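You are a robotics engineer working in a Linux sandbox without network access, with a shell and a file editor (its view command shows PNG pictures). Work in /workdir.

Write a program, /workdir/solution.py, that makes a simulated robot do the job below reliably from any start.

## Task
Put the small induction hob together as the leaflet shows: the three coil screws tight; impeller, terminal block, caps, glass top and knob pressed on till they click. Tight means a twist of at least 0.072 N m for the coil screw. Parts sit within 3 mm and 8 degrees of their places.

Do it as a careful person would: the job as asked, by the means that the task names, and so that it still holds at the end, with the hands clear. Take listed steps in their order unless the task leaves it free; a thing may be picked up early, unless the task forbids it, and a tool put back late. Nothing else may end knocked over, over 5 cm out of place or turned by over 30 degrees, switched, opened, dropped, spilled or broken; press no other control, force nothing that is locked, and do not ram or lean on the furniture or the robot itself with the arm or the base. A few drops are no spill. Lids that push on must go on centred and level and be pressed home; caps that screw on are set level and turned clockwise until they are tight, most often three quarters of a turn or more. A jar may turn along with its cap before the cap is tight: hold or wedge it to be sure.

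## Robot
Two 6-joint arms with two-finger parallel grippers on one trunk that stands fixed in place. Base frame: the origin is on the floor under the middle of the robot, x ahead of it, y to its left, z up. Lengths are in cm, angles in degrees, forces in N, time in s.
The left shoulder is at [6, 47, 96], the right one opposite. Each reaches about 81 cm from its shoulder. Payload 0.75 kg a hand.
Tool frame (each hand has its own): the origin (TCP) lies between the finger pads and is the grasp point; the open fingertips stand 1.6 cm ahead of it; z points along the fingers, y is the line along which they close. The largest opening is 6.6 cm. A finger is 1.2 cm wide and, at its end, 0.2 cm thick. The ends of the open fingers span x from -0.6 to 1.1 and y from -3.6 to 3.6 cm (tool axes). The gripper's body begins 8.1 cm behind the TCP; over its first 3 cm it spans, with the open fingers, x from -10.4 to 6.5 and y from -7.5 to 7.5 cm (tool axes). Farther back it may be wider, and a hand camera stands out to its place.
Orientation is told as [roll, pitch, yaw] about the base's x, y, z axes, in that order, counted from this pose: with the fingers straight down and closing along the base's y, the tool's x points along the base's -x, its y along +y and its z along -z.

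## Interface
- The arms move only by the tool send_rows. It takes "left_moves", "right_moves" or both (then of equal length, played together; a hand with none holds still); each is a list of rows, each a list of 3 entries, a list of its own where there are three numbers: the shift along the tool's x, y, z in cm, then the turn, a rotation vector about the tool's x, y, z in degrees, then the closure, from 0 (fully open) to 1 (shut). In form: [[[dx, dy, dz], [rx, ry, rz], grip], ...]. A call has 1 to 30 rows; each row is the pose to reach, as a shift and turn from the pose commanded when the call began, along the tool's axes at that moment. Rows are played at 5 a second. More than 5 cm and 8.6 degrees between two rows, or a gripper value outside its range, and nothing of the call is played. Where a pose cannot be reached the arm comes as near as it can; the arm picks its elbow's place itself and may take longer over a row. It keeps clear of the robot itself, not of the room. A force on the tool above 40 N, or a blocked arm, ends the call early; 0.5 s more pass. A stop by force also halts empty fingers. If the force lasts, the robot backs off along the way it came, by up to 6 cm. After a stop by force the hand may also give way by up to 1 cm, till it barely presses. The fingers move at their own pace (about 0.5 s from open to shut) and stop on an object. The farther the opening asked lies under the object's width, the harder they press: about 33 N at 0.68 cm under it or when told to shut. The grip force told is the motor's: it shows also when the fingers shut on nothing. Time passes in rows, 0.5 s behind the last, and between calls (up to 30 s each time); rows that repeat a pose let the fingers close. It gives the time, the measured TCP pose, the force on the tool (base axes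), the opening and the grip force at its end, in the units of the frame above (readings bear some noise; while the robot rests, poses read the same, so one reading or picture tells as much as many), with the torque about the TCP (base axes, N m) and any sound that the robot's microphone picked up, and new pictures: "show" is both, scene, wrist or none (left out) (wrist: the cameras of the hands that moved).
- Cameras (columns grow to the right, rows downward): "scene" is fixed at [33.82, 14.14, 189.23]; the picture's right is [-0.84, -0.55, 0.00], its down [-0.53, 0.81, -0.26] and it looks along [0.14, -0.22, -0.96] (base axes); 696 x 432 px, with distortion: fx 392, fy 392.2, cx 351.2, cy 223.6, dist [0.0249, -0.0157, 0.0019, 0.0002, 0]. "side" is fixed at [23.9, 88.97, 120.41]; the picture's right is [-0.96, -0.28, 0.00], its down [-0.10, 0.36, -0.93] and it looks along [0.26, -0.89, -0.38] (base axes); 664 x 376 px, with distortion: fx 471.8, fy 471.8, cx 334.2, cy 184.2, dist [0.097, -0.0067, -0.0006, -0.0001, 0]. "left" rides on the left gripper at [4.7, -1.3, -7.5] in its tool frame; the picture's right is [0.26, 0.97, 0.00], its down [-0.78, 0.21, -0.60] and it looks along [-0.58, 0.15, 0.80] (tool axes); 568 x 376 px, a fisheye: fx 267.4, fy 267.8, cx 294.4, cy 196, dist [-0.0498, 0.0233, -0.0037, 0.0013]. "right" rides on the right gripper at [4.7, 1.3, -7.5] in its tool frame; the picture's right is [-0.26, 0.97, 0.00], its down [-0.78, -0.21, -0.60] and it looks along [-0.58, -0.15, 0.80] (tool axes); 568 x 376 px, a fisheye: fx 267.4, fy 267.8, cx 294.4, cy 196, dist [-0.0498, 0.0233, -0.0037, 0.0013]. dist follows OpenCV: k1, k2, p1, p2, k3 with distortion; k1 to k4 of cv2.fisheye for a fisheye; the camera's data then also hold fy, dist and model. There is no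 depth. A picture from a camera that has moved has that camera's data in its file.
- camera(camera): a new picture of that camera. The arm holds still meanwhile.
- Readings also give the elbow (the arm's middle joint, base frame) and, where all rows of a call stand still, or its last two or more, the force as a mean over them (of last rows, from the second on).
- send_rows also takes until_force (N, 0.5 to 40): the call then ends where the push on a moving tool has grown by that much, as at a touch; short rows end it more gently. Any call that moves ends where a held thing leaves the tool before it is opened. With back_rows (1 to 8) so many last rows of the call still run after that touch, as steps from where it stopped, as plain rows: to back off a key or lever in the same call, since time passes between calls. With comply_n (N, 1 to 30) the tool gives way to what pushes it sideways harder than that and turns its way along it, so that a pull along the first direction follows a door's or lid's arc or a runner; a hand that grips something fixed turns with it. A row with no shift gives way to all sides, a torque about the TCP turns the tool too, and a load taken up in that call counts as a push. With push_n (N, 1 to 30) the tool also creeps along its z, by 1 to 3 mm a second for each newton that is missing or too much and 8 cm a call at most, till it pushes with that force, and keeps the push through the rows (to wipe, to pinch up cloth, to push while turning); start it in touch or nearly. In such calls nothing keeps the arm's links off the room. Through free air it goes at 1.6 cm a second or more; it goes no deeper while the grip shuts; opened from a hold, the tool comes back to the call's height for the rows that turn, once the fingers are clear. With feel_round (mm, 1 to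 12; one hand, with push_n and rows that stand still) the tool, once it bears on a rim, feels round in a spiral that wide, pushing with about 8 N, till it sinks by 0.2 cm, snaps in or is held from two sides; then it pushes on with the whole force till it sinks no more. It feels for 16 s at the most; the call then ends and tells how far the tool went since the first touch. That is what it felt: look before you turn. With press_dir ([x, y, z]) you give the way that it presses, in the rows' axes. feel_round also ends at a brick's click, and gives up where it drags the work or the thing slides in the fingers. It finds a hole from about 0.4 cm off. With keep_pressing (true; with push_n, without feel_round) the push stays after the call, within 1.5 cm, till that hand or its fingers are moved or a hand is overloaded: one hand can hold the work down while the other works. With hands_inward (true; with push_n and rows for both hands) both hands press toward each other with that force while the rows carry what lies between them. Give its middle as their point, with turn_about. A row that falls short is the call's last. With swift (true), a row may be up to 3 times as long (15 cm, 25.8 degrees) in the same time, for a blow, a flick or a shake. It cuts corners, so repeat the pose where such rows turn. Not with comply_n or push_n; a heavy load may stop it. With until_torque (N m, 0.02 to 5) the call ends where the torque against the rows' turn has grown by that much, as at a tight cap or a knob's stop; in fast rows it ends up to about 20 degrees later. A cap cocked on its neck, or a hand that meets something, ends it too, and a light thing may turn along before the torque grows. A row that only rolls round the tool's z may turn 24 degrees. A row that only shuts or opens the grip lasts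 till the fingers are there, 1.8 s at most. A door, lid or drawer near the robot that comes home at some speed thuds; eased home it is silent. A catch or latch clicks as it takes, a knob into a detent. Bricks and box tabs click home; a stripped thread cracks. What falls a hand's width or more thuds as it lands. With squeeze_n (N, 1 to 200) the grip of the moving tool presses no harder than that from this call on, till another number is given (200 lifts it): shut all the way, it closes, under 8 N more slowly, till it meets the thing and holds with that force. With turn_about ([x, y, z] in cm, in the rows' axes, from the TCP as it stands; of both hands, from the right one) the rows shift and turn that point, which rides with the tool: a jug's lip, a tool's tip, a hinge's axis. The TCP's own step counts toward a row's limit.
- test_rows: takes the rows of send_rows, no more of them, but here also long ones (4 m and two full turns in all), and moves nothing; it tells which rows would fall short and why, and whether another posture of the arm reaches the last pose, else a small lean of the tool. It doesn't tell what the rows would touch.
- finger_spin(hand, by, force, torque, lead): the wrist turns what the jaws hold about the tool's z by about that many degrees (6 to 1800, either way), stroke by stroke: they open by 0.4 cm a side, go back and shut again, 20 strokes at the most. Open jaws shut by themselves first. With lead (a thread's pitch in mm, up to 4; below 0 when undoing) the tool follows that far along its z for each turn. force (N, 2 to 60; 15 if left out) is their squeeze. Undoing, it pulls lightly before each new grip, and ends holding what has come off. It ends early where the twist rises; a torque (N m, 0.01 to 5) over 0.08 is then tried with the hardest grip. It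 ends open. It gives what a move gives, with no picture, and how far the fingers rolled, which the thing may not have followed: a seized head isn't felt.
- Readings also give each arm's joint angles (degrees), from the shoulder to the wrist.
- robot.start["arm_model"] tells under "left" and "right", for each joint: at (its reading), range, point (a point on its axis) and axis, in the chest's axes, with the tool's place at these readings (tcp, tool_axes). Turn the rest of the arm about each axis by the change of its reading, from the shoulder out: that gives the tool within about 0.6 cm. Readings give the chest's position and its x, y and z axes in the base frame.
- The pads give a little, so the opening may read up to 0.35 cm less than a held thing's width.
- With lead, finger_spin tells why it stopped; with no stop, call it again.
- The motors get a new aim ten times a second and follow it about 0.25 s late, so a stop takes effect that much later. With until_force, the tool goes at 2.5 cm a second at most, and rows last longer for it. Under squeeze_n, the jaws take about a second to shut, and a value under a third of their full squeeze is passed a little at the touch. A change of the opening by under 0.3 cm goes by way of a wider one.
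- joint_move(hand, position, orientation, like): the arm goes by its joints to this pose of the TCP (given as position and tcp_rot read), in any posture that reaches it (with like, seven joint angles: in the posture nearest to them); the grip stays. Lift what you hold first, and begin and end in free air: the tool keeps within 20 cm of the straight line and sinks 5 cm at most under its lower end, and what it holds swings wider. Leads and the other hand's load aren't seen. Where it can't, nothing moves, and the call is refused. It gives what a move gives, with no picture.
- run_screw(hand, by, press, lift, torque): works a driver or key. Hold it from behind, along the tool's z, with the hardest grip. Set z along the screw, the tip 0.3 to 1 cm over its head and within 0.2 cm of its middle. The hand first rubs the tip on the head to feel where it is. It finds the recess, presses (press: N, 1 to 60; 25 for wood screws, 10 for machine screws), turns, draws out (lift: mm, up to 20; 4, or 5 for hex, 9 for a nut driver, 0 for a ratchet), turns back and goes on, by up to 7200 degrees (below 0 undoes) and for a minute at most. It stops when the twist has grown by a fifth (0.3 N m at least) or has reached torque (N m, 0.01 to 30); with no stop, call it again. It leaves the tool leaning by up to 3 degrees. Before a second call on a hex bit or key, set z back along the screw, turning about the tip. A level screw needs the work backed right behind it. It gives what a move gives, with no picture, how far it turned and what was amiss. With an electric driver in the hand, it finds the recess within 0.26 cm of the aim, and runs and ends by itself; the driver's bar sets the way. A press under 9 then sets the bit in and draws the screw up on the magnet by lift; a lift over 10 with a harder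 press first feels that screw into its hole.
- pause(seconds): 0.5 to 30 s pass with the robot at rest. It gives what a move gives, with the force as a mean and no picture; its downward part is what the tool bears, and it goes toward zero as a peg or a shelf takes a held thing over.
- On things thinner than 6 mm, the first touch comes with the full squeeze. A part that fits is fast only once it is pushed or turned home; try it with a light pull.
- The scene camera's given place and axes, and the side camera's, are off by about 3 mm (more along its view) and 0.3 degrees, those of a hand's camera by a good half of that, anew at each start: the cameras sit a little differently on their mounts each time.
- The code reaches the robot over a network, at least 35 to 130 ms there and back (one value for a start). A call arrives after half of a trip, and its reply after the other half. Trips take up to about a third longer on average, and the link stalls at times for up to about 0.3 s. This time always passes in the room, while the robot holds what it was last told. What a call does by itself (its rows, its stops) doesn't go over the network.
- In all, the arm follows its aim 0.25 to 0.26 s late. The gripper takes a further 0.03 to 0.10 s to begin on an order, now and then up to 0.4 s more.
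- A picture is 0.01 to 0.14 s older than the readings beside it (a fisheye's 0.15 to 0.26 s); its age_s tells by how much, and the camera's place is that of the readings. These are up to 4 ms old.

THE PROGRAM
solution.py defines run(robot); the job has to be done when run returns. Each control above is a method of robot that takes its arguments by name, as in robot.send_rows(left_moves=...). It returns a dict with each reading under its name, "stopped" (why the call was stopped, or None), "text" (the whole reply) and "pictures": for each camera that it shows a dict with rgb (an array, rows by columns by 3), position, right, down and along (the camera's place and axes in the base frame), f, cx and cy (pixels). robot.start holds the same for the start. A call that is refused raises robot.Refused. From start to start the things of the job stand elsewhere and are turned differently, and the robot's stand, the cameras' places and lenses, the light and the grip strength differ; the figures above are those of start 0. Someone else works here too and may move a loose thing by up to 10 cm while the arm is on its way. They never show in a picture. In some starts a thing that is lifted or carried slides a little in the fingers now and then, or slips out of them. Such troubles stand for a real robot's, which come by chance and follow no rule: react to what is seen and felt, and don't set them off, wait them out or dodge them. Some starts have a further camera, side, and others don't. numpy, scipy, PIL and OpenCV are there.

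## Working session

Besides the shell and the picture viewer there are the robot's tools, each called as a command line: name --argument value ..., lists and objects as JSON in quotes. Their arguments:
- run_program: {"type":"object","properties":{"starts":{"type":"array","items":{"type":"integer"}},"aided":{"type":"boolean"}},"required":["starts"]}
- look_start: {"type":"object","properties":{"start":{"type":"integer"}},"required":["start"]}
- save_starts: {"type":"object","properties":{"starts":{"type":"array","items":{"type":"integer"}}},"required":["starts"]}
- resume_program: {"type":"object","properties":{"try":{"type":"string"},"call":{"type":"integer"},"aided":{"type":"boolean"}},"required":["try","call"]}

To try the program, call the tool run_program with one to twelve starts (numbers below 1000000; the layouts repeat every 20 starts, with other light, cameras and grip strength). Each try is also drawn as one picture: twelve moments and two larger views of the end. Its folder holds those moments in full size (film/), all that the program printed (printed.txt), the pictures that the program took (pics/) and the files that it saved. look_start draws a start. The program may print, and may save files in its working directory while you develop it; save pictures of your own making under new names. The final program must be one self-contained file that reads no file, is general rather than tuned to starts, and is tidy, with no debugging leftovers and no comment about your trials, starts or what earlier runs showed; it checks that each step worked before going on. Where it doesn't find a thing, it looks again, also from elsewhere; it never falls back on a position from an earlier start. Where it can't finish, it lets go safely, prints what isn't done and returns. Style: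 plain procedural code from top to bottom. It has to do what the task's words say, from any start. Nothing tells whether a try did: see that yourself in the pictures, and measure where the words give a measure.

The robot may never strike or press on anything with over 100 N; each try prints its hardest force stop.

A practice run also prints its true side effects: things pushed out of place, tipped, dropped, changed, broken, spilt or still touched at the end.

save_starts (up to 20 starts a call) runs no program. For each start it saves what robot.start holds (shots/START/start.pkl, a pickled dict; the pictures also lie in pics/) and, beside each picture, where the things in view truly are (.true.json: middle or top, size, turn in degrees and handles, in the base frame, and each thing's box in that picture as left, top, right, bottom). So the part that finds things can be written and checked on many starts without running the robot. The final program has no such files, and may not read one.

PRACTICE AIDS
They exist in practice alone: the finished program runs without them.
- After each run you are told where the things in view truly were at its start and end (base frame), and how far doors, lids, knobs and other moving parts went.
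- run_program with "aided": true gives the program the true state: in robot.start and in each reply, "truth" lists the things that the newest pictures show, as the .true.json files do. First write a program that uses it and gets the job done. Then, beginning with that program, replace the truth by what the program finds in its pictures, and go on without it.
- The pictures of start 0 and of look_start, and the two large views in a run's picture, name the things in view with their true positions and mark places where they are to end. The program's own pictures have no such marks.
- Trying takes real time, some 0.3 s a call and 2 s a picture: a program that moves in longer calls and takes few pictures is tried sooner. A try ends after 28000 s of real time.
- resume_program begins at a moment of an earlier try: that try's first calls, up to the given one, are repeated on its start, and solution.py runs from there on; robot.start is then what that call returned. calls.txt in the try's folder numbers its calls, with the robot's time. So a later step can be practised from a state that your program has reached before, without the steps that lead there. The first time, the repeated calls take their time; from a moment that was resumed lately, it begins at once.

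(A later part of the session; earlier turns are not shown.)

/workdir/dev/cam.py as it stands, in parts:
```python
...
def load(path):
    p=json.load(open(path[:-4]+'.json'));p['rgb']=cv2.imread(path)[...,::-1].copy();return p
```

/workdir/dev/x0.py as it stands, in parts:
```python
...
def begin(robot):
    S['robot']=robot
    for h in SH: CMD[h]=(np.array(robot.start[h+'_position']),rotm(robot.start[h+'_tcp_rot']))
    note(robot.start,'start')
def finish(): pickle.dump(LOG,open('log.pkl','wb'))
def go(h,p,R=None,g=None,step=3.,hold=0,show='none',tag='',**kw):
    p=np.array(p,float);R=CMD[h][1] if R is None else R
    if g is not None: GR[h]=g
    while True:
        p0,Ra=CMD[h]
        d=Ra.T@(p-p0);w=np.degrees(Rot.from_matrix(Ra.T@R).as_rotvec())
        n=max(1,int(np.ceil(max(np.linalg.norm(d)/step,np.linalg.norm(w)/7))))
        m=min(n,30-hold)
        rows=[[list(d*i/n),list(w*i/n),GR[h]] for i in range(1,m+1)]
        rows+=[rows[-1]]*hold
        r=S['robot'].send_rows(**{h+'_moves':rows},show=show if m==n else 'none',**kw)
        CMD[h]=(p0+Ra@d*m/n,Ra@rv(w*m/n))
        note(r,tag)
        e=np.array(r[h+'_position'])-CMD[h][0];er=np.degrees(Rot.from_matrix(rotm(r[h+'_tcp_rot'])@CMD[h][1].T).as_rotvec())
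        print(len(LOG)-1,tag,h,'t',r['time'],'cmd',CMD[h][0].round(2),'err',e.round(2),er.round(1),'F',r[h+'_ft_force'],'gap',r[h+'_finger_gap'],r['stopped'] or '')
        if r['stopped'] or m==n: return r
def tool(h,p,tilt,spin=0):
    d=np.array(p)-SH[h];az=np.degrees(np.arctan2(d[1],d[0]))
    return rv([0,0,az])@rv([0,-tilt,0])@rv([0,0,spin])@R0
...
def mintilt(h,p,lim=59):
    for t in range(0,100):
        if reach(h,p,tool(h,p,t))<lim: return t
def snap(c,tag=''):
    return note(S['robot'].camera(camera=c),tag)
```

run_program --starts '[5]' --aided true

```text
start 5: the program ran to its end; ended at 26 s after 11 calls; force stops 0; side effects: none; picture: runs/002_start5/film.png
truly, at the start (base frame, cm): cooling fan frame middle [69.8, -41.5, 76.0], turned -90.0 degrees; green power module middle [49.8, -23.5, 77.1], turned -90.0 degrees; key and display strip middle [39.8, -1.5, 78.1], turned -90.0 degrees; touch key spring middle [52.8, -34.5, 76.0], turned -90.0 degrees; touch key spring middle [52.8, -39.0, 76.0], turned -90.0 degrees; air baffle middle [46.8, -41.5, 76.3], turned -90.0 degrees; induction coil middle [65.4, -25.5, 76.8], turned -90.0 degrees; sensor holder middle [52.8, -43.5, 75.9], turned -90.0 degrees; heat sensor middle [40.8, -32.5, 76.0], turned -90.0 degrees; fan impeller middle [60.3, -41.5, 75.9], turned -90.0 degrees; red retaining cap middle [39.8, 15.0, 75.8], turned -90.0 degrees; red retaining cap middle [39.8, 19.4, 75.8], turned -90.0 degrees; red retaining cap middle [39.8, 23.8, 75.8], turned -90.0 degrees; red retaining cap middle [39.8, 28.2, 75.8], turned -90.0 degrees; mains terminal block middle [46.8, -34.0, 76.0], turned -90.0 degrees; coil screw middle [40.8, -17.5, 75.8], turned -90.0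 degrees
truly, at the end (base frame, cm): cooling fan frame middle [69.8, -41.5, 76.0], turned -90.0 degrees; green power module middle [49.8, -23.5, 77.1], turned -90.0 degrees; key and display strip middle [39.8, -1.5, 78.1], turned -90.0 degrees; touch key spring middle [52.8, -34.5, 76.0], turned -90.0 degrees; touch key spring middle [52.8, -39.0, 76.0], turned -90.0 degrees; air baffle middle [46.8, -41.5, 76.3], turned -90.0 degrees; induction coil middle [65.4, -25.5, 76.8], turned -90.0 degrees; sensor holder middle [52.8, -43.5, 75.9], turned -90.0 degrees; heat sensor middle [40.8, -32.5, 76.0], turned -90.0 degrees; fan impeller middle [60.3, -41.5, 75.9], turned -90.0 degrees; red retaining cap middle [39.8, 15.0, 75.8], turned -90.0 degrees; red retaining cap middle [39.8, 19.4, 75.8], turned -90.0 degrees; red retaining cap middle [39.8, 23.8, 75.8], turned -90.0 degrees; red retaining cap middle [39.8, 28.2, 75.8], turned -90.0 degrees; mains terminal block middle [46.8, -34.0, 76.0], turned -90.0 degrees; coil screw middle [40.8, -17.5, 75.8], turned -90.0 degrees
': -90.0, 'tilt': 0, 'foot_top_z': [75.2, 76.9]}
{'name': 'coil screw', 'centre': [40.8, -17.5, 75.8], 'size': [0.9, 0.9, 1.3], 'yaw': -90.0, 'tilt': 0, 'foot_top_z': [75.2, 76.5]}
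1  left t 2.0 cmd [ 40.  20. 100.] err [ 0.06 -0.01 -0.4 ] [0.2 0.7 0.2] F [5.1, -4.1, 0.4] gap 6.61 
time: 2.0
left_position: [40.06, 19.99, 99.6]
left_tcp_rot: [-0.3, -19.3, -38.2]
left_ft_force: [5.1, -4.1, 0.4]
left_wrist_torque: [0.1, 0.06, 0.01]
left_finger_gap: 6.61
left_gripper_force: 0.1
left_joint angles: [38.3, 3.4, 0.0, 100.3, 0.3, 56.9, -0.1]
left_elbow: [12.08, 42.18, 125.61]
right_position: [37.29, -36.61, 103.02]
right_tcp_rot: [-0.2, 0.6, 0.0]
right_ft_force: [1.6, 0.3, 1.1]
right_wrist_torque: [-0.01, 0.1, 0.01]
right_finger_gap: 6.61
right_gripper_force: 0.1
right_joint angles: [18.3, -4.9, 0.0, 101.4, 0.1, 84.2, 18.3]
right_elbow: [9.2, -45.89, 126.39]
left joints allow a turn about the tool's z of: [170.0, -170.0]
chest position: [0.01, 0.0, 96.0]
chest axes: [[1.0, 0.0, 0.0], [0.0, 1.0, 0.0], [0.0, 0.0, 1.0]]
['stopped', 'text', 'time', 'left_position', 'left_tcp_rot', 'left_ft_force', 'left_wrist_torque', 'left_finger_gap', 'left_gripper_force', 'left_joint angles', 'left_elbow', 'right_position', 'right_tcp_rot', 'right_ft_force', 'right_wrist_torque', 'right_finger_gap', 'right_gripper_force', 'right_joint angles', 'right_elbow', "left joints allow a turn about the tool's z of", 'chest position', 'chest axes', 'truth', 'pictures']
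60.654744074359634
2 leaflet left t 5.3 cmd [78. 25. 99.] err [-0.4  -0.2  -0.93] [-0.2  1.8 -0.4] F [-2.7, 0.8, 1.1] gap 6.61 
59.6965654614459
3 leaflet left t 7.3 cmd [74. 14. 99.] err [-0.34 -0.27 -2.48] [ 0.1  2.4 -0.4] F [13.1, -6.4, -1.2] gap 6.61 
59.45365719963944
4 leaflet left t 9.3 cmd [78. 24. 90.] err [-0.59  0.02 -0.5 ] [-0.5  1.2 -0.2] F [-12.0, 2.8, 1.7] gap 6.61 
59.46024396393763
5 leaflet left t 11.3 cmd [73. 12. 90.] err [-0.62 -0.34 -0.2 ] [-0.5  0.7 -0.4] F [-11.1, 5.3, 0.7] gap 6.61 
6  left t 15.0 cmd [ 40.  40. 100.] err [-0.15 -0.16 -0.23] [-1.1  0.6 -0.2] F [5.4, -1.5, 0.5] gap 6.61 
60.32512897326065
7 leaflet right t 19.0 cmd [70. -8. 99.] err [ 0.23 -0.24 -0.28] [-0.5  0.4 -0.2] F [-5.0, -2.9, -0.2] gap 6.61 
59.256364029819956
8 leaflet right t 20.6 cmd [69. -6. 92.] err [ 0.03 -0.17 -1.83] [-1.   1.4 -0.1] F [5.9, 3.6, -1.3] gap 6.61 
9  right t 25.4 cmd [ 25. -50. 100.] err [ 0.29  0.14 -0.06] [ 0.3 -0.5  0.1] F [2.7, -0.4, 1.2] gap 6.61 
taken ['stopped', 'text', 'taken', 'truth', 'pictures']
```

```bash
cd /workdir; ls runs/002_start5 runs/002_start5/pics runs/002_start5/film; head -1 runs/002_start5/printed.txt; cat runs/002_start5/calls.txt | cut -c1-200; cat > /tmp/a.py <<'E'
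import sys;sys.path.insert(0,'/workdir/dev')
from cam import *
L=pickle.load(open('runs/002_start5/log.pkl','rb'))
ims=[]
for d in L[1:]:
    print(d['tag'],[t['name'] for t in d.get('truth',[])])
    for c,p in d['pictures'].items():
        if d['tag']=='leaflet': ims.append(cv2.resize(p['rgb'][::-1,::-1,::-1],None,fx=1.7,fy=1.7,interpolation=cv2.INTER_CUBIC))
cv2.imwrite('/tmp/a.png',np.vstack([np.hstack(ims[i:i+2]) for i in (0,2,4)]))
E
python3 /tmp/a.py
```

```text
runs/002_start5:
calls.txt
film
film.png
log.pkl
pics
printed.txt
solution.py

runs/002_start5/film:
00_0s.png
01_5s.png
02_5s.png
03_11s.png
04_11s.png
05_19s.png
06_19s.png
07_25s.png
08_25s.png
09_26s.png
10_26s.png
11_26s.png

runs/002_start5/pics:
000_left.json
000_left.png
000_right.json
000_right.png
000_scene.json
000_scene.png
000_side.json
000_side.png
002_left.json
002_left.png
004_left.json
004_left.png
005_left.json
005_left.png
006_left.json
006_left.png
009_right.json
009_right.png
011_right.json
011_right.png
014_scene.json
014_scene.png
015_side.json
015_side.png
/workdir/runs/002_start5 2 ['Refused', 'start']
1 2.0 s send_rows
2 5.3 s send_rows
3 7.3 s send_rows
4 9.3 s send_rows
5 11.3 s send_rows
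6 15.0 s send_rows
7 19.0 s send_rows
8 20.6 s send_rows
9 25.4 s send_rows
10 25.6 s camera
11 25.7 s camera
 ['cooling fan frame', 'green power module', 'key and display strip', 'touch key spring', 'touch key spring', 'air baffle', 'induction coil', 'sensor holder', 'heat sensor', 'fan impeller', 'red retaining cap', 'red retaining cap', 'red retaining cap', 'red retaining cap', 'mains terminal block', 'coil screw']
leaflet ['cooling fan frame', 'green power module', 'key and display strip', 'touch key spring', 'touch key spring', 'air baffle', 'induction coil', 'sensor holder', 'heat sensor', 'fan impeller', 'red retaining cap', 'red retaining cap', 'red retaining cap', 'red retaining cap', 'mains terminal block', 'coil screw']
leaflet ['cooling fan frame', 'green power module', 'key and display strip', 'touch key spring', 'touch key spring', 'air baffle', 'induction coil', 'sensor holder', 'heat sensor', 'fan impeller', 'red retaining cap', 'red retaining cap', 'red retaining cap', 'red retaining cap', 'mains terminal block', 'coil screw']
leaflet ['cooling fan frame', 'green power module', 'key and display strip', 'touch key spring', 'touch key spring', 'air baffle', 'induction coil', 'sensor holder', 'heat sensor', 'fan impeller', 'red retaining cap', 'red retaining cap', 'red retaining cap', 'red retaining cap', 'mains terminal block', 'coil screw']
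leaflet ['cooling fan frame', 'green power module', 'key and display strip', 'touch key spring', 'touch key spring', 'air baffle', 'induction coil', 'sensor holder', 'heat sensor', 'fan impeller', 'red retaining cap', 'red retaining cap', 'red retaining cap', 'red retaining cap', 'mains terminal block', 'coil screw']
 ['cooling fan frame', 'green power module', 'key and display strip', 'touch key spring', 'touch key spring', 'air baffle', 'induction coil', 'sensor holder', 'heat sensor', 'fan impeller', 'red retaining cap', 'red retaining cap', 'red retaining cap', 'red retaining cap', 'mains terminal block', 'coil screw']
leaflet ['cooling fan frame', 'green power module', 'key and display strip', 'touch key spring', 'touch key spring', 'air baffle', 'induction coil', 'sensor holder', 'heat sensor', 'fan impeller', 'red retaining cap', 'red retaining cap', 'red retaining cap', 'red retaining cap', 'mains terminal block', 'glass hob top']
leaflet ['cooling fan frame', 'green power module', 'key and display strip', 'touch key spring', 'touch key spring', 'air baffle', 'induction coil', 'sensor holder', 'heat sensor', 'fan impeller', 'red retaining cap', 'red retaining cap', 'red retaining cap', 'red retaining cap', 'mains terminal block', 'glass hob top']
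 ['cooling fan frame', 'green power module', 'key and display strip', 'touch key spring', 'touch key spring', 'air baffle', 'induction coil', 'sensor holder', 'heat sensor', 'fan impeller', 'red retaining cap', 'red retaining cap', 'red retaining cap', 'red retaining cap', 'mains terminal block', 'glass hob top']
 ['cooling fan frame', 'green power module', 'key and display strip', 'touch key spring', 'touch key spring', 'air baffle', 'induction coil', 'sensor holder', 'heat sensor', 'fan impeller', 'red retaining cap', 'red retaining cap', 'red retaining cap', 'red retaining cap', 'mains terminal block', 'glass hob top']
 ['cooling fan frame', 'green power module', 'key and display strip', 'touch key spring', 'touch key spring', 'air baffle', 'induction coil', 'sensor holder', 'heat sensor', 'fan impeller', 'red retaining cap', 'red retaining cap', 'red retaining cap', 'red retaining cap', 'mains terminal block', 'glass hob top']
```

View /tmp/a.png

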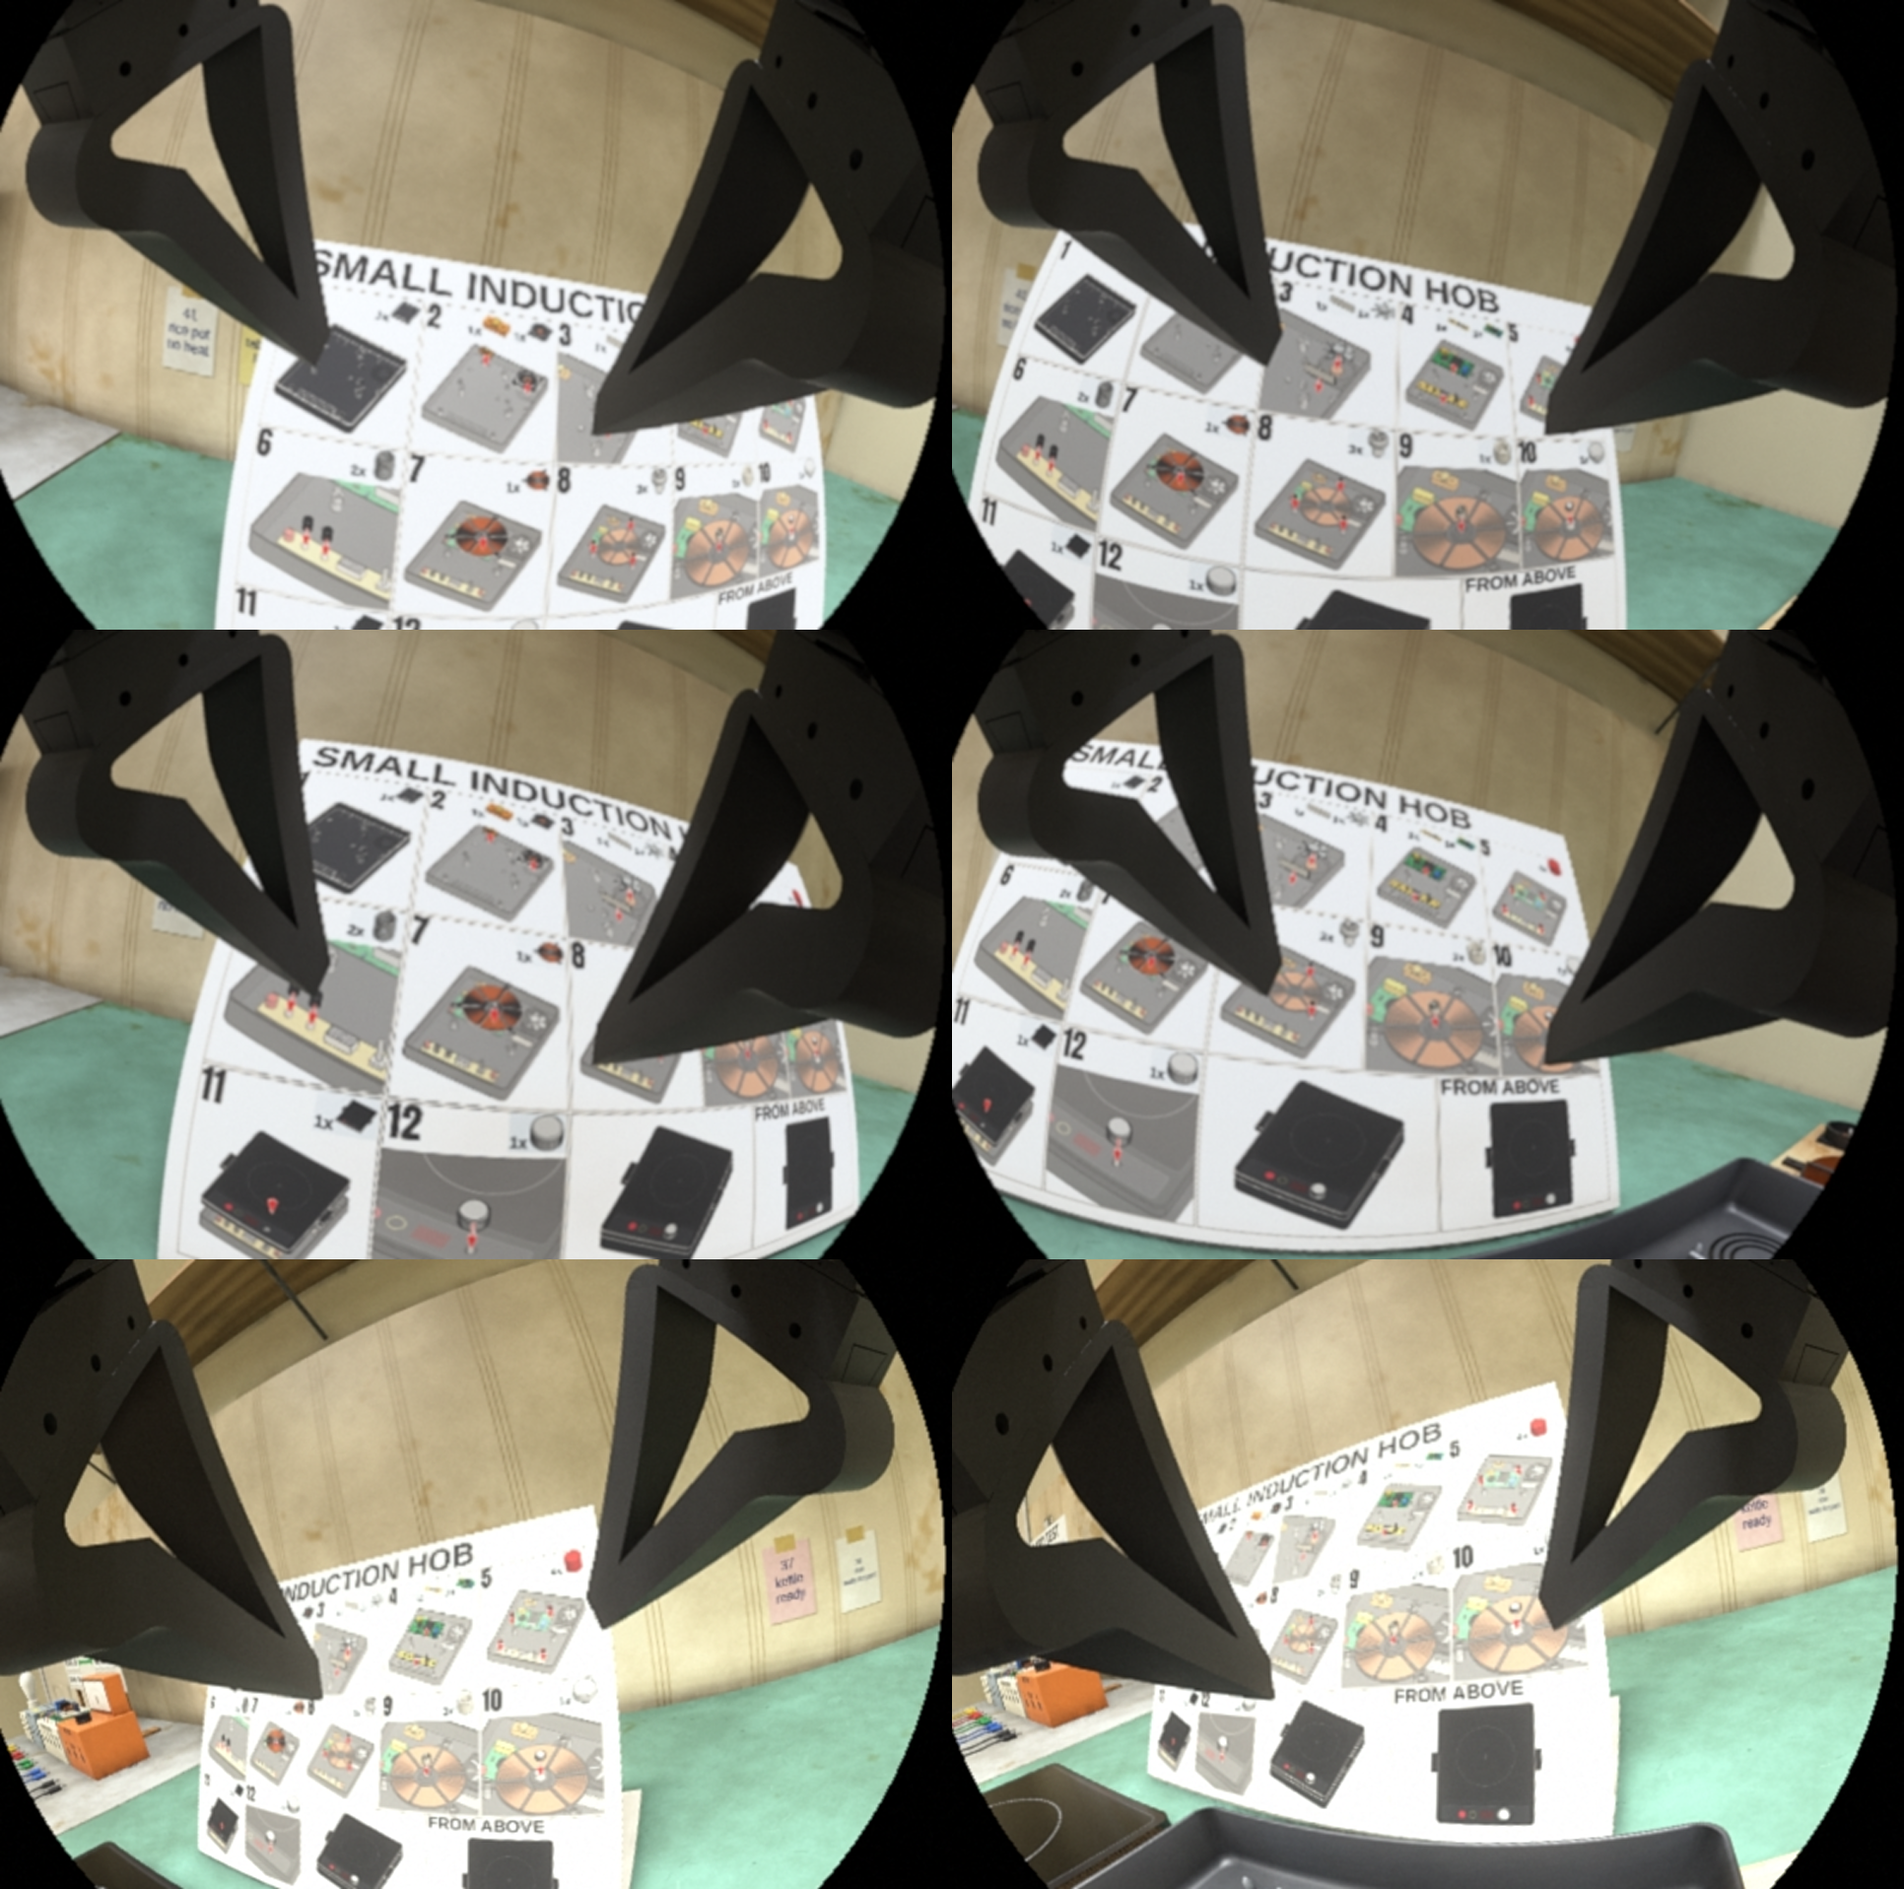

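```bash
cd /workdir; cat > dev/e2.py <<'E'
def run(robot):
    begin(robot)
    try:
        go('left',[35,45,100],tool('left',[35,45,100],0))
        h='right'
        def view(p,t=None,s=0):
            t=max(t or 0,mintilt(h,p))
            go(h,p,tool(h,p,t,s),hold=3,show='wrist',tag='sv')
        for p in [(35,-38,95),(45,-35,95),(55,-35,95),(52,-20,95),(38,-15,95)]: view(p)
        for p in [(38,-18,83),(38,-25,83),(38,-33,83),(38,-41,83),(44,-42,83),(44,-35,83),(45,-28,84),(46,-21,84),(50,-30,84),(50,-37,83),(50,-43,83),(57,-42,83),(66,-42,84),(60,-33,84),(60,-25,85),(66,-26,85),(60,-18,86)]: view(p)
        for p in [(48,-38,85),(48,-26,85)]:
            for s in (-120,-60,60,120): view(p,s=s)
        for p in [(45,-20,90),(45,-12,86),(52,-10,86),(60,-10,87),(66,-9,88),(60,-2,88),(50,-2,87),(40,-8,86),(38,-2,86)]: view(p)
        go(h,[30,-50,100],tool(h,[30,-50,100],0))
        snap('scene');snap('side')
        h='left'
        for p in [(35,35,95),(48,30,95),(48,12,95),(36,10,95),(37,0,86),(37,6,85),(37,16,83),(37,25,83),(37,36,85),(46,30,85),(56,40,85),(56,18,85),(45,12,86),(46,3,86),(54,8,86),(60,9,87),(66,9,88),(60,2,88)]: view(p)
        for p in [(43,7,87)]:
            for s in (-120,-60,60,120): view(p,s=s)
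    finally: finish()
E
sed -i 's/^        print(len(LOG)-1,tag,h/        if S.get("v",1): print(len(LOG)-1,tag,h/' dev/x0.py
cat dev/x0.py dev/e2.py > solution.py
cat > /tmp/m.py <<'E'
import cv2,numpy as np
ims=[cv2.resize(cv2.imread(f'shots/{s}/pics/000_{c}.png')[::-1,::-1],(240,160),interpolation=cv2.INTER_AREA) for s in range(20) for c in ('left','right')]
cv2.imwrite(f'/tmp/m0.png',np.vstack([np.hstack(ims[i*8:i*8+8]) for i in range(5)]))
E
python3 /tmp/m.py
```

```text
(no output)
```

View /tmp/m0.png

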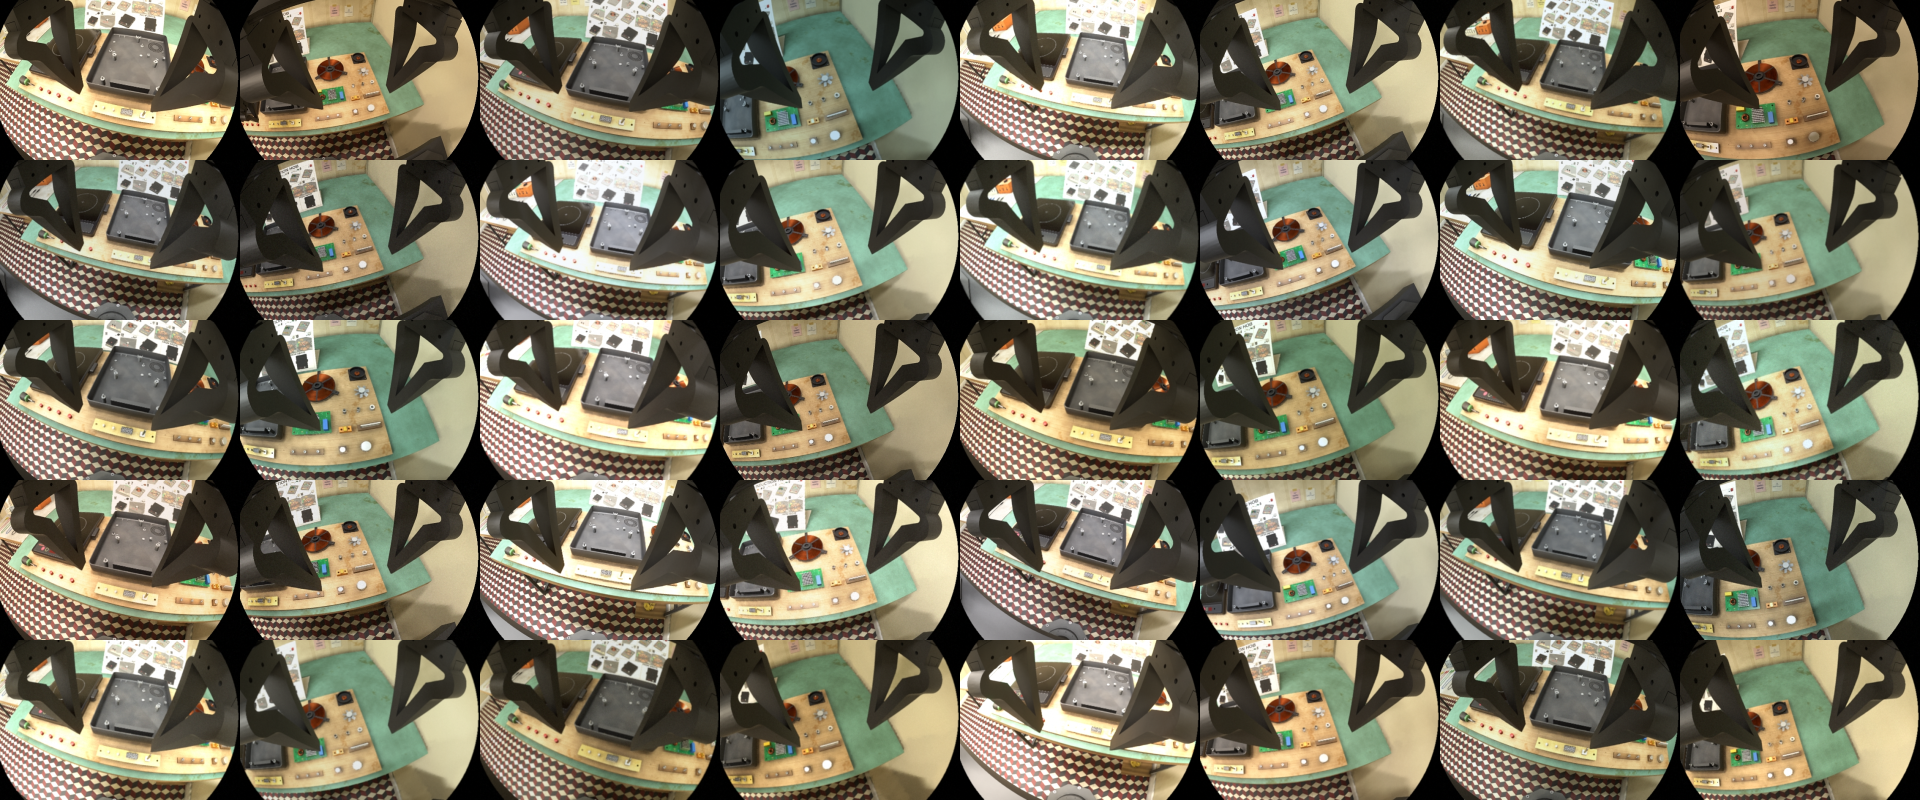

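run_program --starts '[17]'

```text
start 17: the program ran to its end; ended at 142 s after 65 calls; force stops 0; side effects: none; picture: runs/003_start17/film.png
truly, at the start (base frame, cm): cooling fan frame middle [69.8, -41.5, 76.0], turned -90.0 degrees; green power module middle [49.8, -23.5, 77.1], turned -90.0 degrees; key and display strip middle [39.8, -1.5, 78.1], turned -90.0 degrees; touch key spring middle [52.8, -34.5, 76.0], turned -90.0 degrees; touch key spring middle [52.8, -39.0, 76.0], turned -90.0 degrees; air baffle middle [46.8, -41.5, 76.3], turned -90.0 degrees; induction coil middle [65.4, -25.5, 76.8], turned -90.0 degrees; sensor holder middle [52.8, -43.5, 75.9], turned -90.0 degrees; heat sensor middle [40.8, -32.5, 76.0], turned -90.0 degrees; fan impeller middle [60.3, -41.5, 75.9], turned -90.0 degrees; red retaining cap middle [39.8, 15.0, 75.8], turned -90.0 degrees; red retaining cap middle [39.8, 19.4, 75.8], turned -90.0 degrees; red retaining cap middle [39.8, 23.8, 75.8], turned -90.0 degrees; red retaining cap middle [39.8, 28.2, 75.8], turned -90.0 degrees; mains terminal block middle [46.8, -34.0, 76.0], turned -90.0 degrees; coil screw middle [40.8, -17.5, 75.8], turned -90.0 degrees
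truly, at the end (base frame, cm): cooling fan frame middle [69.8, -41.5, 76.0], turned -90.0 degrees; green power module middle [49.8, -23.5, 77.1], turned -90.0 degrees; key and display strip middle [39.8, -1.5, 78.1], turned -90.0 degrees; touch key spring middle [52.8, -34.5, 76.0], turned -90.0 degrees; touch key spring middle [52.8, -39.0, 76.0], turned -90.0 degrees; air baffle middle [46.8, -41.5, 76.3], turned -90.0 degrees; induction coil middle [65.4, -25.5, 76.8], turned -90.0 degrees; sensor holder middle [52.8, -43.5, 75.9], turned -90.0 degrees; heat sensor middle [40.8, -32.5, 76.0], turned -90.0 degrees; fan impeller middle [60.3, -41.5, 75.9], turned -90.0 degrees; red retaining cap middle [39.8, 15.0, 75.8], turned -90.0 degrees; red retaining cap middle [39.8, 19.4, 75.8], turned -90.0 degrees; red retaining cap middle [39.8, 23.8, 75.8], turned -90.0 degrees; red retaining cap middle [39.8, 28.2, 75.8], turned -90.0 degrees; mains terminal block middle [46.8, -34.0, 76.0], turned -90.0 degrees; coil screw middle [40.8, -17.5, 75.8], turned -90.0 degrees
   -0.59] [-2.4  0.1 50.4] F [2.5, 3.6, -0.8] gap 6.6 
41  right t 89.1 cmd [ 30. -50. 100.] err [ 24.53 -10.54   0.91] [-1.1  0.1 50.6] F [-9.4, 1.9, -3.3] gap 6.6 
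44 sv left t 91.2 cmd [35. 35. 95.] err [-0.16 -0.04  0.24] [-1.3  0.1  0.3] F [-1.0, 0.7, 1.1] gap 6.6 
45 sv left t 93.4 cmd [48. 30. 95.] err [-0.21 -0.17  0.09] [-1.2  0.3 -0.3] F [-6.8, 1.8, -2.5] gap 6.6 
46 sv left t 95.7 cmd [48. 12. 95.] err [-0.34 -0.09  0.07] [-0.7  0.2  0.2] F [-7.8, 6.0, -0.9] gap 6.6 
47 sv left t 97.9 cmd [36. 10. 95.] err [-0.07 -0.   -0.69] [ 0.3  0.6 -0. ] F [5.7, -5.7, -0.3] gap 6.6 
48 sv left t 100.0 cmd [37.  0. 86.] err [-0.1  -0.12  0.49] [-0.5 -0.2 -0. ] F [-6.3, 9.3, -1.2] gap 6.6 
49 sv left t 101.8 cmd [37.  6. 85.] err [-0.21  0.07 -0.91] [0.7 0.8 0. ] F [5.9, -7.3, -1.7] gap 6.6 
50 sv left t 103.8 cmd [37. 16. 83.] err [-0.18 -0.06 -0.56] [0.  0.6 0. ] F [2.6, -2.9, -2.7] gap 6.6 
51 sv left t 105.7 cmd [37. 25. 83.] err [-0.12 -0.09 -0.43] [-0.2  0.8 -0. ] F [4.1, -2.4, -3.0] gap 6.6 
52 sv left t 107.7 cmd [37. 36. 85.] err [-0.01 -0.49 -0.36] [-0.8  0.6  0. ] F [4.5, -0.9, -2.2] gap 6.6 
53 sv left t 109.7 cmd [46. 30. 85.] err [-0.4  -0.17  0.16] [-1.1 -0.2  0.2] F [-5.5, 1.7, 0.1] gap 6.6 
54 sv left t 111.8 cmd [56. 40. 85.] err [-0.37 -0.17  0.11] [-1.2  0.1  0.2] F [-6.9, 0.4, 0.5] gap 6.6 
55 sv left t 114.6 cmd [56. 18. 85.] err [-0.01 -0.13  0.34] [-0.7  0.3  0.1] F [-10.7, 6.3, -0.3] gap 6.6 
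56 sv left t 116.8 cmd [45. 12. 86.] err [-0.17  0.05 -0.87] [ 0.4  1.2 -0.1] F [6.9, -5.3, -3.2] gap 6.6 
57 sv left t 118.7 cmd [46.  3. 86.] err [-0.05 -0.29  0.51] [-0.5  0.1  0.1] F [-8.8, 8.2, -1.4] gap 6.6 
58 sv left t 120.7 cmd [54.  8. 86.] err [-0.19  0.25 -0.87] [0.3 1.  0. ] F [-3.2, 2.8, -1.2] gap 6.6 
59 sv left t 122.5 cmd [60.  9. 87.] err [-0.19  0.04  0.12] [-0.1  0.6  0. ] F [-8.8, 5.9, 0.3] gap 6.6 
60 sv left t 124.2 cmd [66.  9. 88.] err [-0.07 -0.04  0.39] [-0.5  0.2 -0.1] F [-6.5, 4.2, 0.3] gap 6.6 
61 sv left t 126.2 cmd [60.  2. 88.] err [-0.26 -0.08 -0.85] [ 0.3  0.9 -0.1] F [-5.3, 4.4, -1.6] gap 6.6 
62 sv left t 131.3 cmd [43.  7. 87.] err [-0.03 -0.19 -1.19] [0.4 0.7 0.5] F [8.0, -8.1, -2.5] gap 6.6 
63 sv left t 134.2 cmd [43.  7. 87.] err [-0.21  0.04 -1.06] [ 0.5  0.8 -0.4] F [5.8, -6.5, -1.4] gap 6.6 
64 sv left t 139.0 cmd [43.  7. 87.] err [-0.22  0.11 -0.93] [ 0.6  0.7 -0.2] F [2.6, -3.5, -2.5] gap 6.6 
65 sv left t 142.0 cmd [43.  7. 87.] err [-0.13  0.07 -0.67] [ 0.4  0.7 -0.2] F [-1.6, 1.9, -2.7] gap 6.6
```

```bash
cd /workdir; sed -n 1,42p runs/003_start17/printed.txt | cut -c1-130; python3 - <<'E'
import pickle
L=pickle.load(open('/workdir/runs/003_start17/log.pkl','rb'))
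for i in (24,28): print('\n'.join(l for l in L[i]['text'].split('\n') if not l.startswith('left') and not l.startswith('chest')))
E
```

```text
1  left t 3.8 cmd [ 35.  45. 100.] err [ 0.1  -0.04 -0.42] [-1.2  0.4  0.2] F [4.7, -0.8, 1.2] gap 6.6 
2 sv right t 5.7 cmd [ 35. -38.  95.] err [ 0.23  0.05 -0.05] [-0.3  0.2 -0.1] F [3.8, 1.1, 0.1] gap 6.6 
3 sv right t 7.7 cmd [ 45. -35.  95.] err [-0.27  0.02  0.21] [-0.3  0.2  0.1] F [-5.0, -1.8, -1.4] gap 6.6 
4 sv right t 9.7 cmd [ 55. -35.  95.] err [-0.29 -0.05  0.05] [-0.2  0.4  0.4] F [-8.3, -2.5, -1.1] gap 6.6 
5 sv right t 12.0 cmd [ 52. -20.  95.] err [-0.08 -0.03 -0.17] [-0.4  0.2  0.1] F [-8.6, -4.5, -1.9] gap 6.6 
6 sv right t 14.2 cmd [ 38. -15.  95.] err [ 0.05  0.1  -0.74] [-1.2  0.6  0. ] F [6.5, 5.8, -0.1] gap 6.6 
7 sv right t 16.4 cmd [ 38. -18.  83.] err [ 0.42 -0.03  0.31] [ 0.  -0.6  0. ] F [0.4, 0.7, 2.6] gap 6.6 
8 sv right t 18.1 cmd [ 38. -25.  83.] err [ 0.1  -0.17 -0.55] [-0.9  0.5 -0. ] F [5.0, 3.4, -2.7] gap 6.6 
9 sv right t 19.9 cmd [ 38. -33.  83.] err [ 0.11  0.01 -0.29] [-0.5  0.3  0.1] F [5.5, 2.6, -2.2] gap 6.6 
10 sv right t 21.6 cmd [ 38. -41.  83.] err [ 0.09  0.06 -0.2 ] [-0.   0.2  0.3] F [5.0, 0.7, -2.6] gap 6.6 
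11 sv right t 23.4 cmd [ 44. -42.  83.] err [-0.16  0.05  0.14] [ 0.  -0.1  0.2] F [-5.3, -0.8, 0.2] gap 6.6 
12 sv right t 25.2 cmd [ 44. -35.  83.] err [-0.21 -0.22  0.19] [-0.2  0.  -0.1] F [-4.6, -1.5, 0.3] gap 6.6 
13 sv right t 26.9 cmd [ 45. -28.  84.] err [-0.26 -0.23  0.08] [-0.4 -0.2  0. ] F [-4.8, -3.0, 0.4] gap 6.6 
14 sv right t 28.7 cmd [ 46. -21.  84.] err [-0.1  -0.25  0.11] [-0.4  0.   0.1] F [-5.3, -4.3, 0.5] gap 6.6 
15 sv right t 30.7 cmd [ 50. -30.  84.] err [ 0.08 -0.18 -0.28] [-0.4  0.3 -0. ] F [3.2, 1.5, -0.7] gap 6.6 
16 sv right t 32.4 cmd [ 50. -37.  83.] err [ 0.06 -0.14 -0.72] [-0.3  1.   0.1] F [7.1, 0.4, -2.0] gap 6.6 
17 sv right t 34.0 cmd [ 50. -43.  83.] err [-0.18 -0.05 -0.75] [-0.1  0.8  0.2] F [7.1, 0.0, -3.5] gap 6.6 
18 sv right t 35.8 cmd [ 57. -42.  83.] err [-0.18 -0.01  0.07] [-0.   0.2 -0.2] F [-7.7, -0.8, 0.2] gap 6.6 
19 sv right t 37.7 cmd [ 66. -42.  84.] err [-0.05  0.08 -0.05] [-0.   0.2  0. ] F [-11.3, -1.3, -0.7] gap 6.6 
20 sv right t 39.7 cmd [ 60. -33.  84.] err [-0.06  0.11 -1.37] [-0.4  1.5  0.3] F [12.7, 2.8, -2.8] gap 6.6 
21 sv right t 41.5 cmd [ 60. -25.  85.] err [-0.11  0.13 -0.08] [-0.2  0.3  0.2] F [-11.5, -4.6, -0.4] gap 6.6 
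22 sv right t 43.2 cmd [ 66. -26.  85.] err [ 0.09  0.02 -0.05] [-0.3  0.2 -0. ] F [3.9, 2.2, 1.2] gap 6.6 
23 sv right t 45.2 cmd [ 60. -18.  86.] err [-0.18 -0.09 -1.63] [-1.1  1.4  0.2] F [3.4, 2.7, -2.8] gap 6.6 
24 sv right t 50.4 cmd [ 48. -38.  85.] err [-0.07 -0.06 -0.56] [-0.2  0.8  0.4] F [6.7, 2.4, -1.2] gap 6.6 
25 sv right t 53.3 cmd [ 48. -38.  85.] err [-0.1  -0.03 -0.52] [-0.1  0.7 -0.2] F [2.8, 1.1, 0.0] gap 6.6 
26 sv right t 58.1 cmd [ 48. -38.  85.] err [-0.11 -0.04 -0.44] [-0.1  0.7 -0.3] F [5.7, 1.2, -1.9] gap 6.6 
27 sv right t 61.0 cmd [ 48. -38.  85.] err [-0.09 -0.02 -0.41] [-0.   0.6  0. ] F [0.9, 0.2, -1.4] gap 6.6 
28 sv right t 63.6 cmd [ 48. -26.  85.] err [-0.14 -6.24  0.12] [ -0.6  -0.5 -71.6] F [-5.0, -2.3, 0.2] gap 6.6 
29 sv right t 64.4 cmd [ 48. -26.  85.] err [-0.12 -6.26  0.12] [  -0.3   -1.1 -131. ] F [-5.3, -1.1, 0.8] gap 6.6 
30 sv right t 65.1 cmd [ 48. -26.  85.] err [-0.12 -6.14  0.12] [ -0.8   0.8 109.5] F [-2.6, -1.2, 0.4] gap 6.6 
31 sv right t 65.9 cmd [ 48. -26.  85.] err [-0.2  -5.93  0.13] [-1.7  0.4 50.1] F [-3.4, -1.6, 0.6] gap 6.6 
32 sv right t 70.3 cmd [ 45. -20.  90.] err [ -3.48 -10.28  -0.46] [-2.   0.7 50.6] F [5.7, 2.2, -1.6] gap 6.6 
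33 sv right t 72.0 cmd [ 45. -12.  86.] err [ -9.52 -13.21  -0.31] [-2.2  0.  50.5] F [4.0, 2.2, 0.0] gap 6.6 
34 sv right t 73.8 cmd [ 52. -10.  86.] err [-13.81  -8.94  -0.46] [-2.1  0.3 50.7] F [-4.4, -3.8, 0.1] gap 6.6 
35 sv right t 75.5 cmd [ 60. -10.  87.] err [-16.94  -2.78  -0.66] [-2.5  0.6 50.5] F [-5.0, -3.4, 0.6] gap 6.6 
36 sv right t 77.3 cmd [66. -9. 88.] err [-20.08   1.64  -0.94] [-2.3  0.8 50.5] F [-3.1, -1.9, 0.6] gap 6.6 
37 sv right t 79.3 cmd [60. -2. 88.] err [-22.87  -5.42  -1.79] [-2.6  1.  50.4] F [5.8, 4.4, -1.9] gap 6.6 
38 sv right t 81.2 cmd [50. -2. 87.] err [-19.14 -13.1   -1.29] [-2.3  0.5 50.4] F [2.9, 4.4, -1.5] gap 6.6 
39 sv right t 83.2 cmd [40. -8. 86.] err [-10.95 -18.37  -0.53] [-1.9  0.3 50.4] F [4.1, 3.6, -1.8] gap 6.6 
40 sv right t 85.0 cmd [38. -2. 86.] err [-14.6  -22.4   -0.59] [-2.4  0.1 50.4] F [2.5, 3.6, -0.8] gap 6.6 
41  right t 89.1 cmd [ 30. -50. 100.] err [ 24.53 -10.54   0.91] [-1.1  0.1 50.6] F [-9.4, 1.9, -3.3] gap 6.6 
44 sv left t 91.2 cmd [35. 35. 95.] err [-0.16 -0.04  0.24] [-1.3  0.1  0.3] F [-1.0, 0.7, 1.1] gap 6.6 
time: 50.4
right_position: [47.93, -38.06, 84.44]
right_tcp_rot: [-0.7, -0.4, -107.5]
right_ft_force: [6.7, 2.4, -1.2]
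right_mean force: [7.09, 1.83, -1.84]
right_wrist_torque: [-0.08, 0.11, 0.03]
right_finger_gap: 6.6
right_gripper_force: 0.1
right_joint angles: [12.0, 24.7, 0.0, 98.3, 0.1, 57.8, 119.4]
right_elbow: [23.6, -43.28, 120.79]
right joints allow a turn about the tool's z of: [50.0, -290.0]
time: 63.6
right_position: [47.86, -32.24, 85.12]
right_tcp_rot: [0.7, -0.1, -165.0]
right_ft_force: [-5.0, -2.3, 0.2]
right_wrist_torque: [0.11, -0.12, -0.03]
right_finger_gap: 6.6
right_gripper_force: 0.0
right_joint angles: [19.8, 26.2, 0.0, 94.3, -0.9, 59.7, -174.9]
right_elbow: [23.49, -40.69, 120.3]
right hand out of reach, approached as far as the arm can: row 10 (row 10: joint 6 at its end (1 is at the shoulder); short by 0.1 cm and 4.0 degrees)
right joints allow a turn about the tool's z of: [350.0, 0.0]
```

```bash
cd /workdir; cat > dev/mont.py <<'E'
import sys;sys.path.insert(0,'/workdir/dev')
from cam import *
import glob
run=glob.glob(f'/workdir/runs/{sys.argv[1]}*')[0];cols=int(sys.argv[2]);sc=float(sys.argv[3])
L=pickle.load(open(run+'/log.pkl','rb'))
ims=[]
for a in sys.argv[4:]:
    i=int(a)
    for c,p in L[i]['pictures'].items():
        im=p['rgb'][...,::-1]
        im=im[::-1,::-1] if p['model']=='fisheye' else cv2.resize(im,(568,376))
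        im=cv2.resize(im,None,fx=sc,fy=sc,interpolation=cv2.INTER_CUBIC)
        cv2.putText(im,a,(5,25),0,.9,(0,255,255),2);ims.append(im)
while len(ims)%cols: ims.append(ims[0]*0)
cv2.imwrite('/tmp/a.png',np.vstack([np.hstack(ims[i:i+cols]) for i in range(0,len(ims),cols)]))
E
python3 dev/mont.py 003 3 1.15 7 8 9 11 12 14 16 18 19 21 48 49
```

```text
(no output)
```

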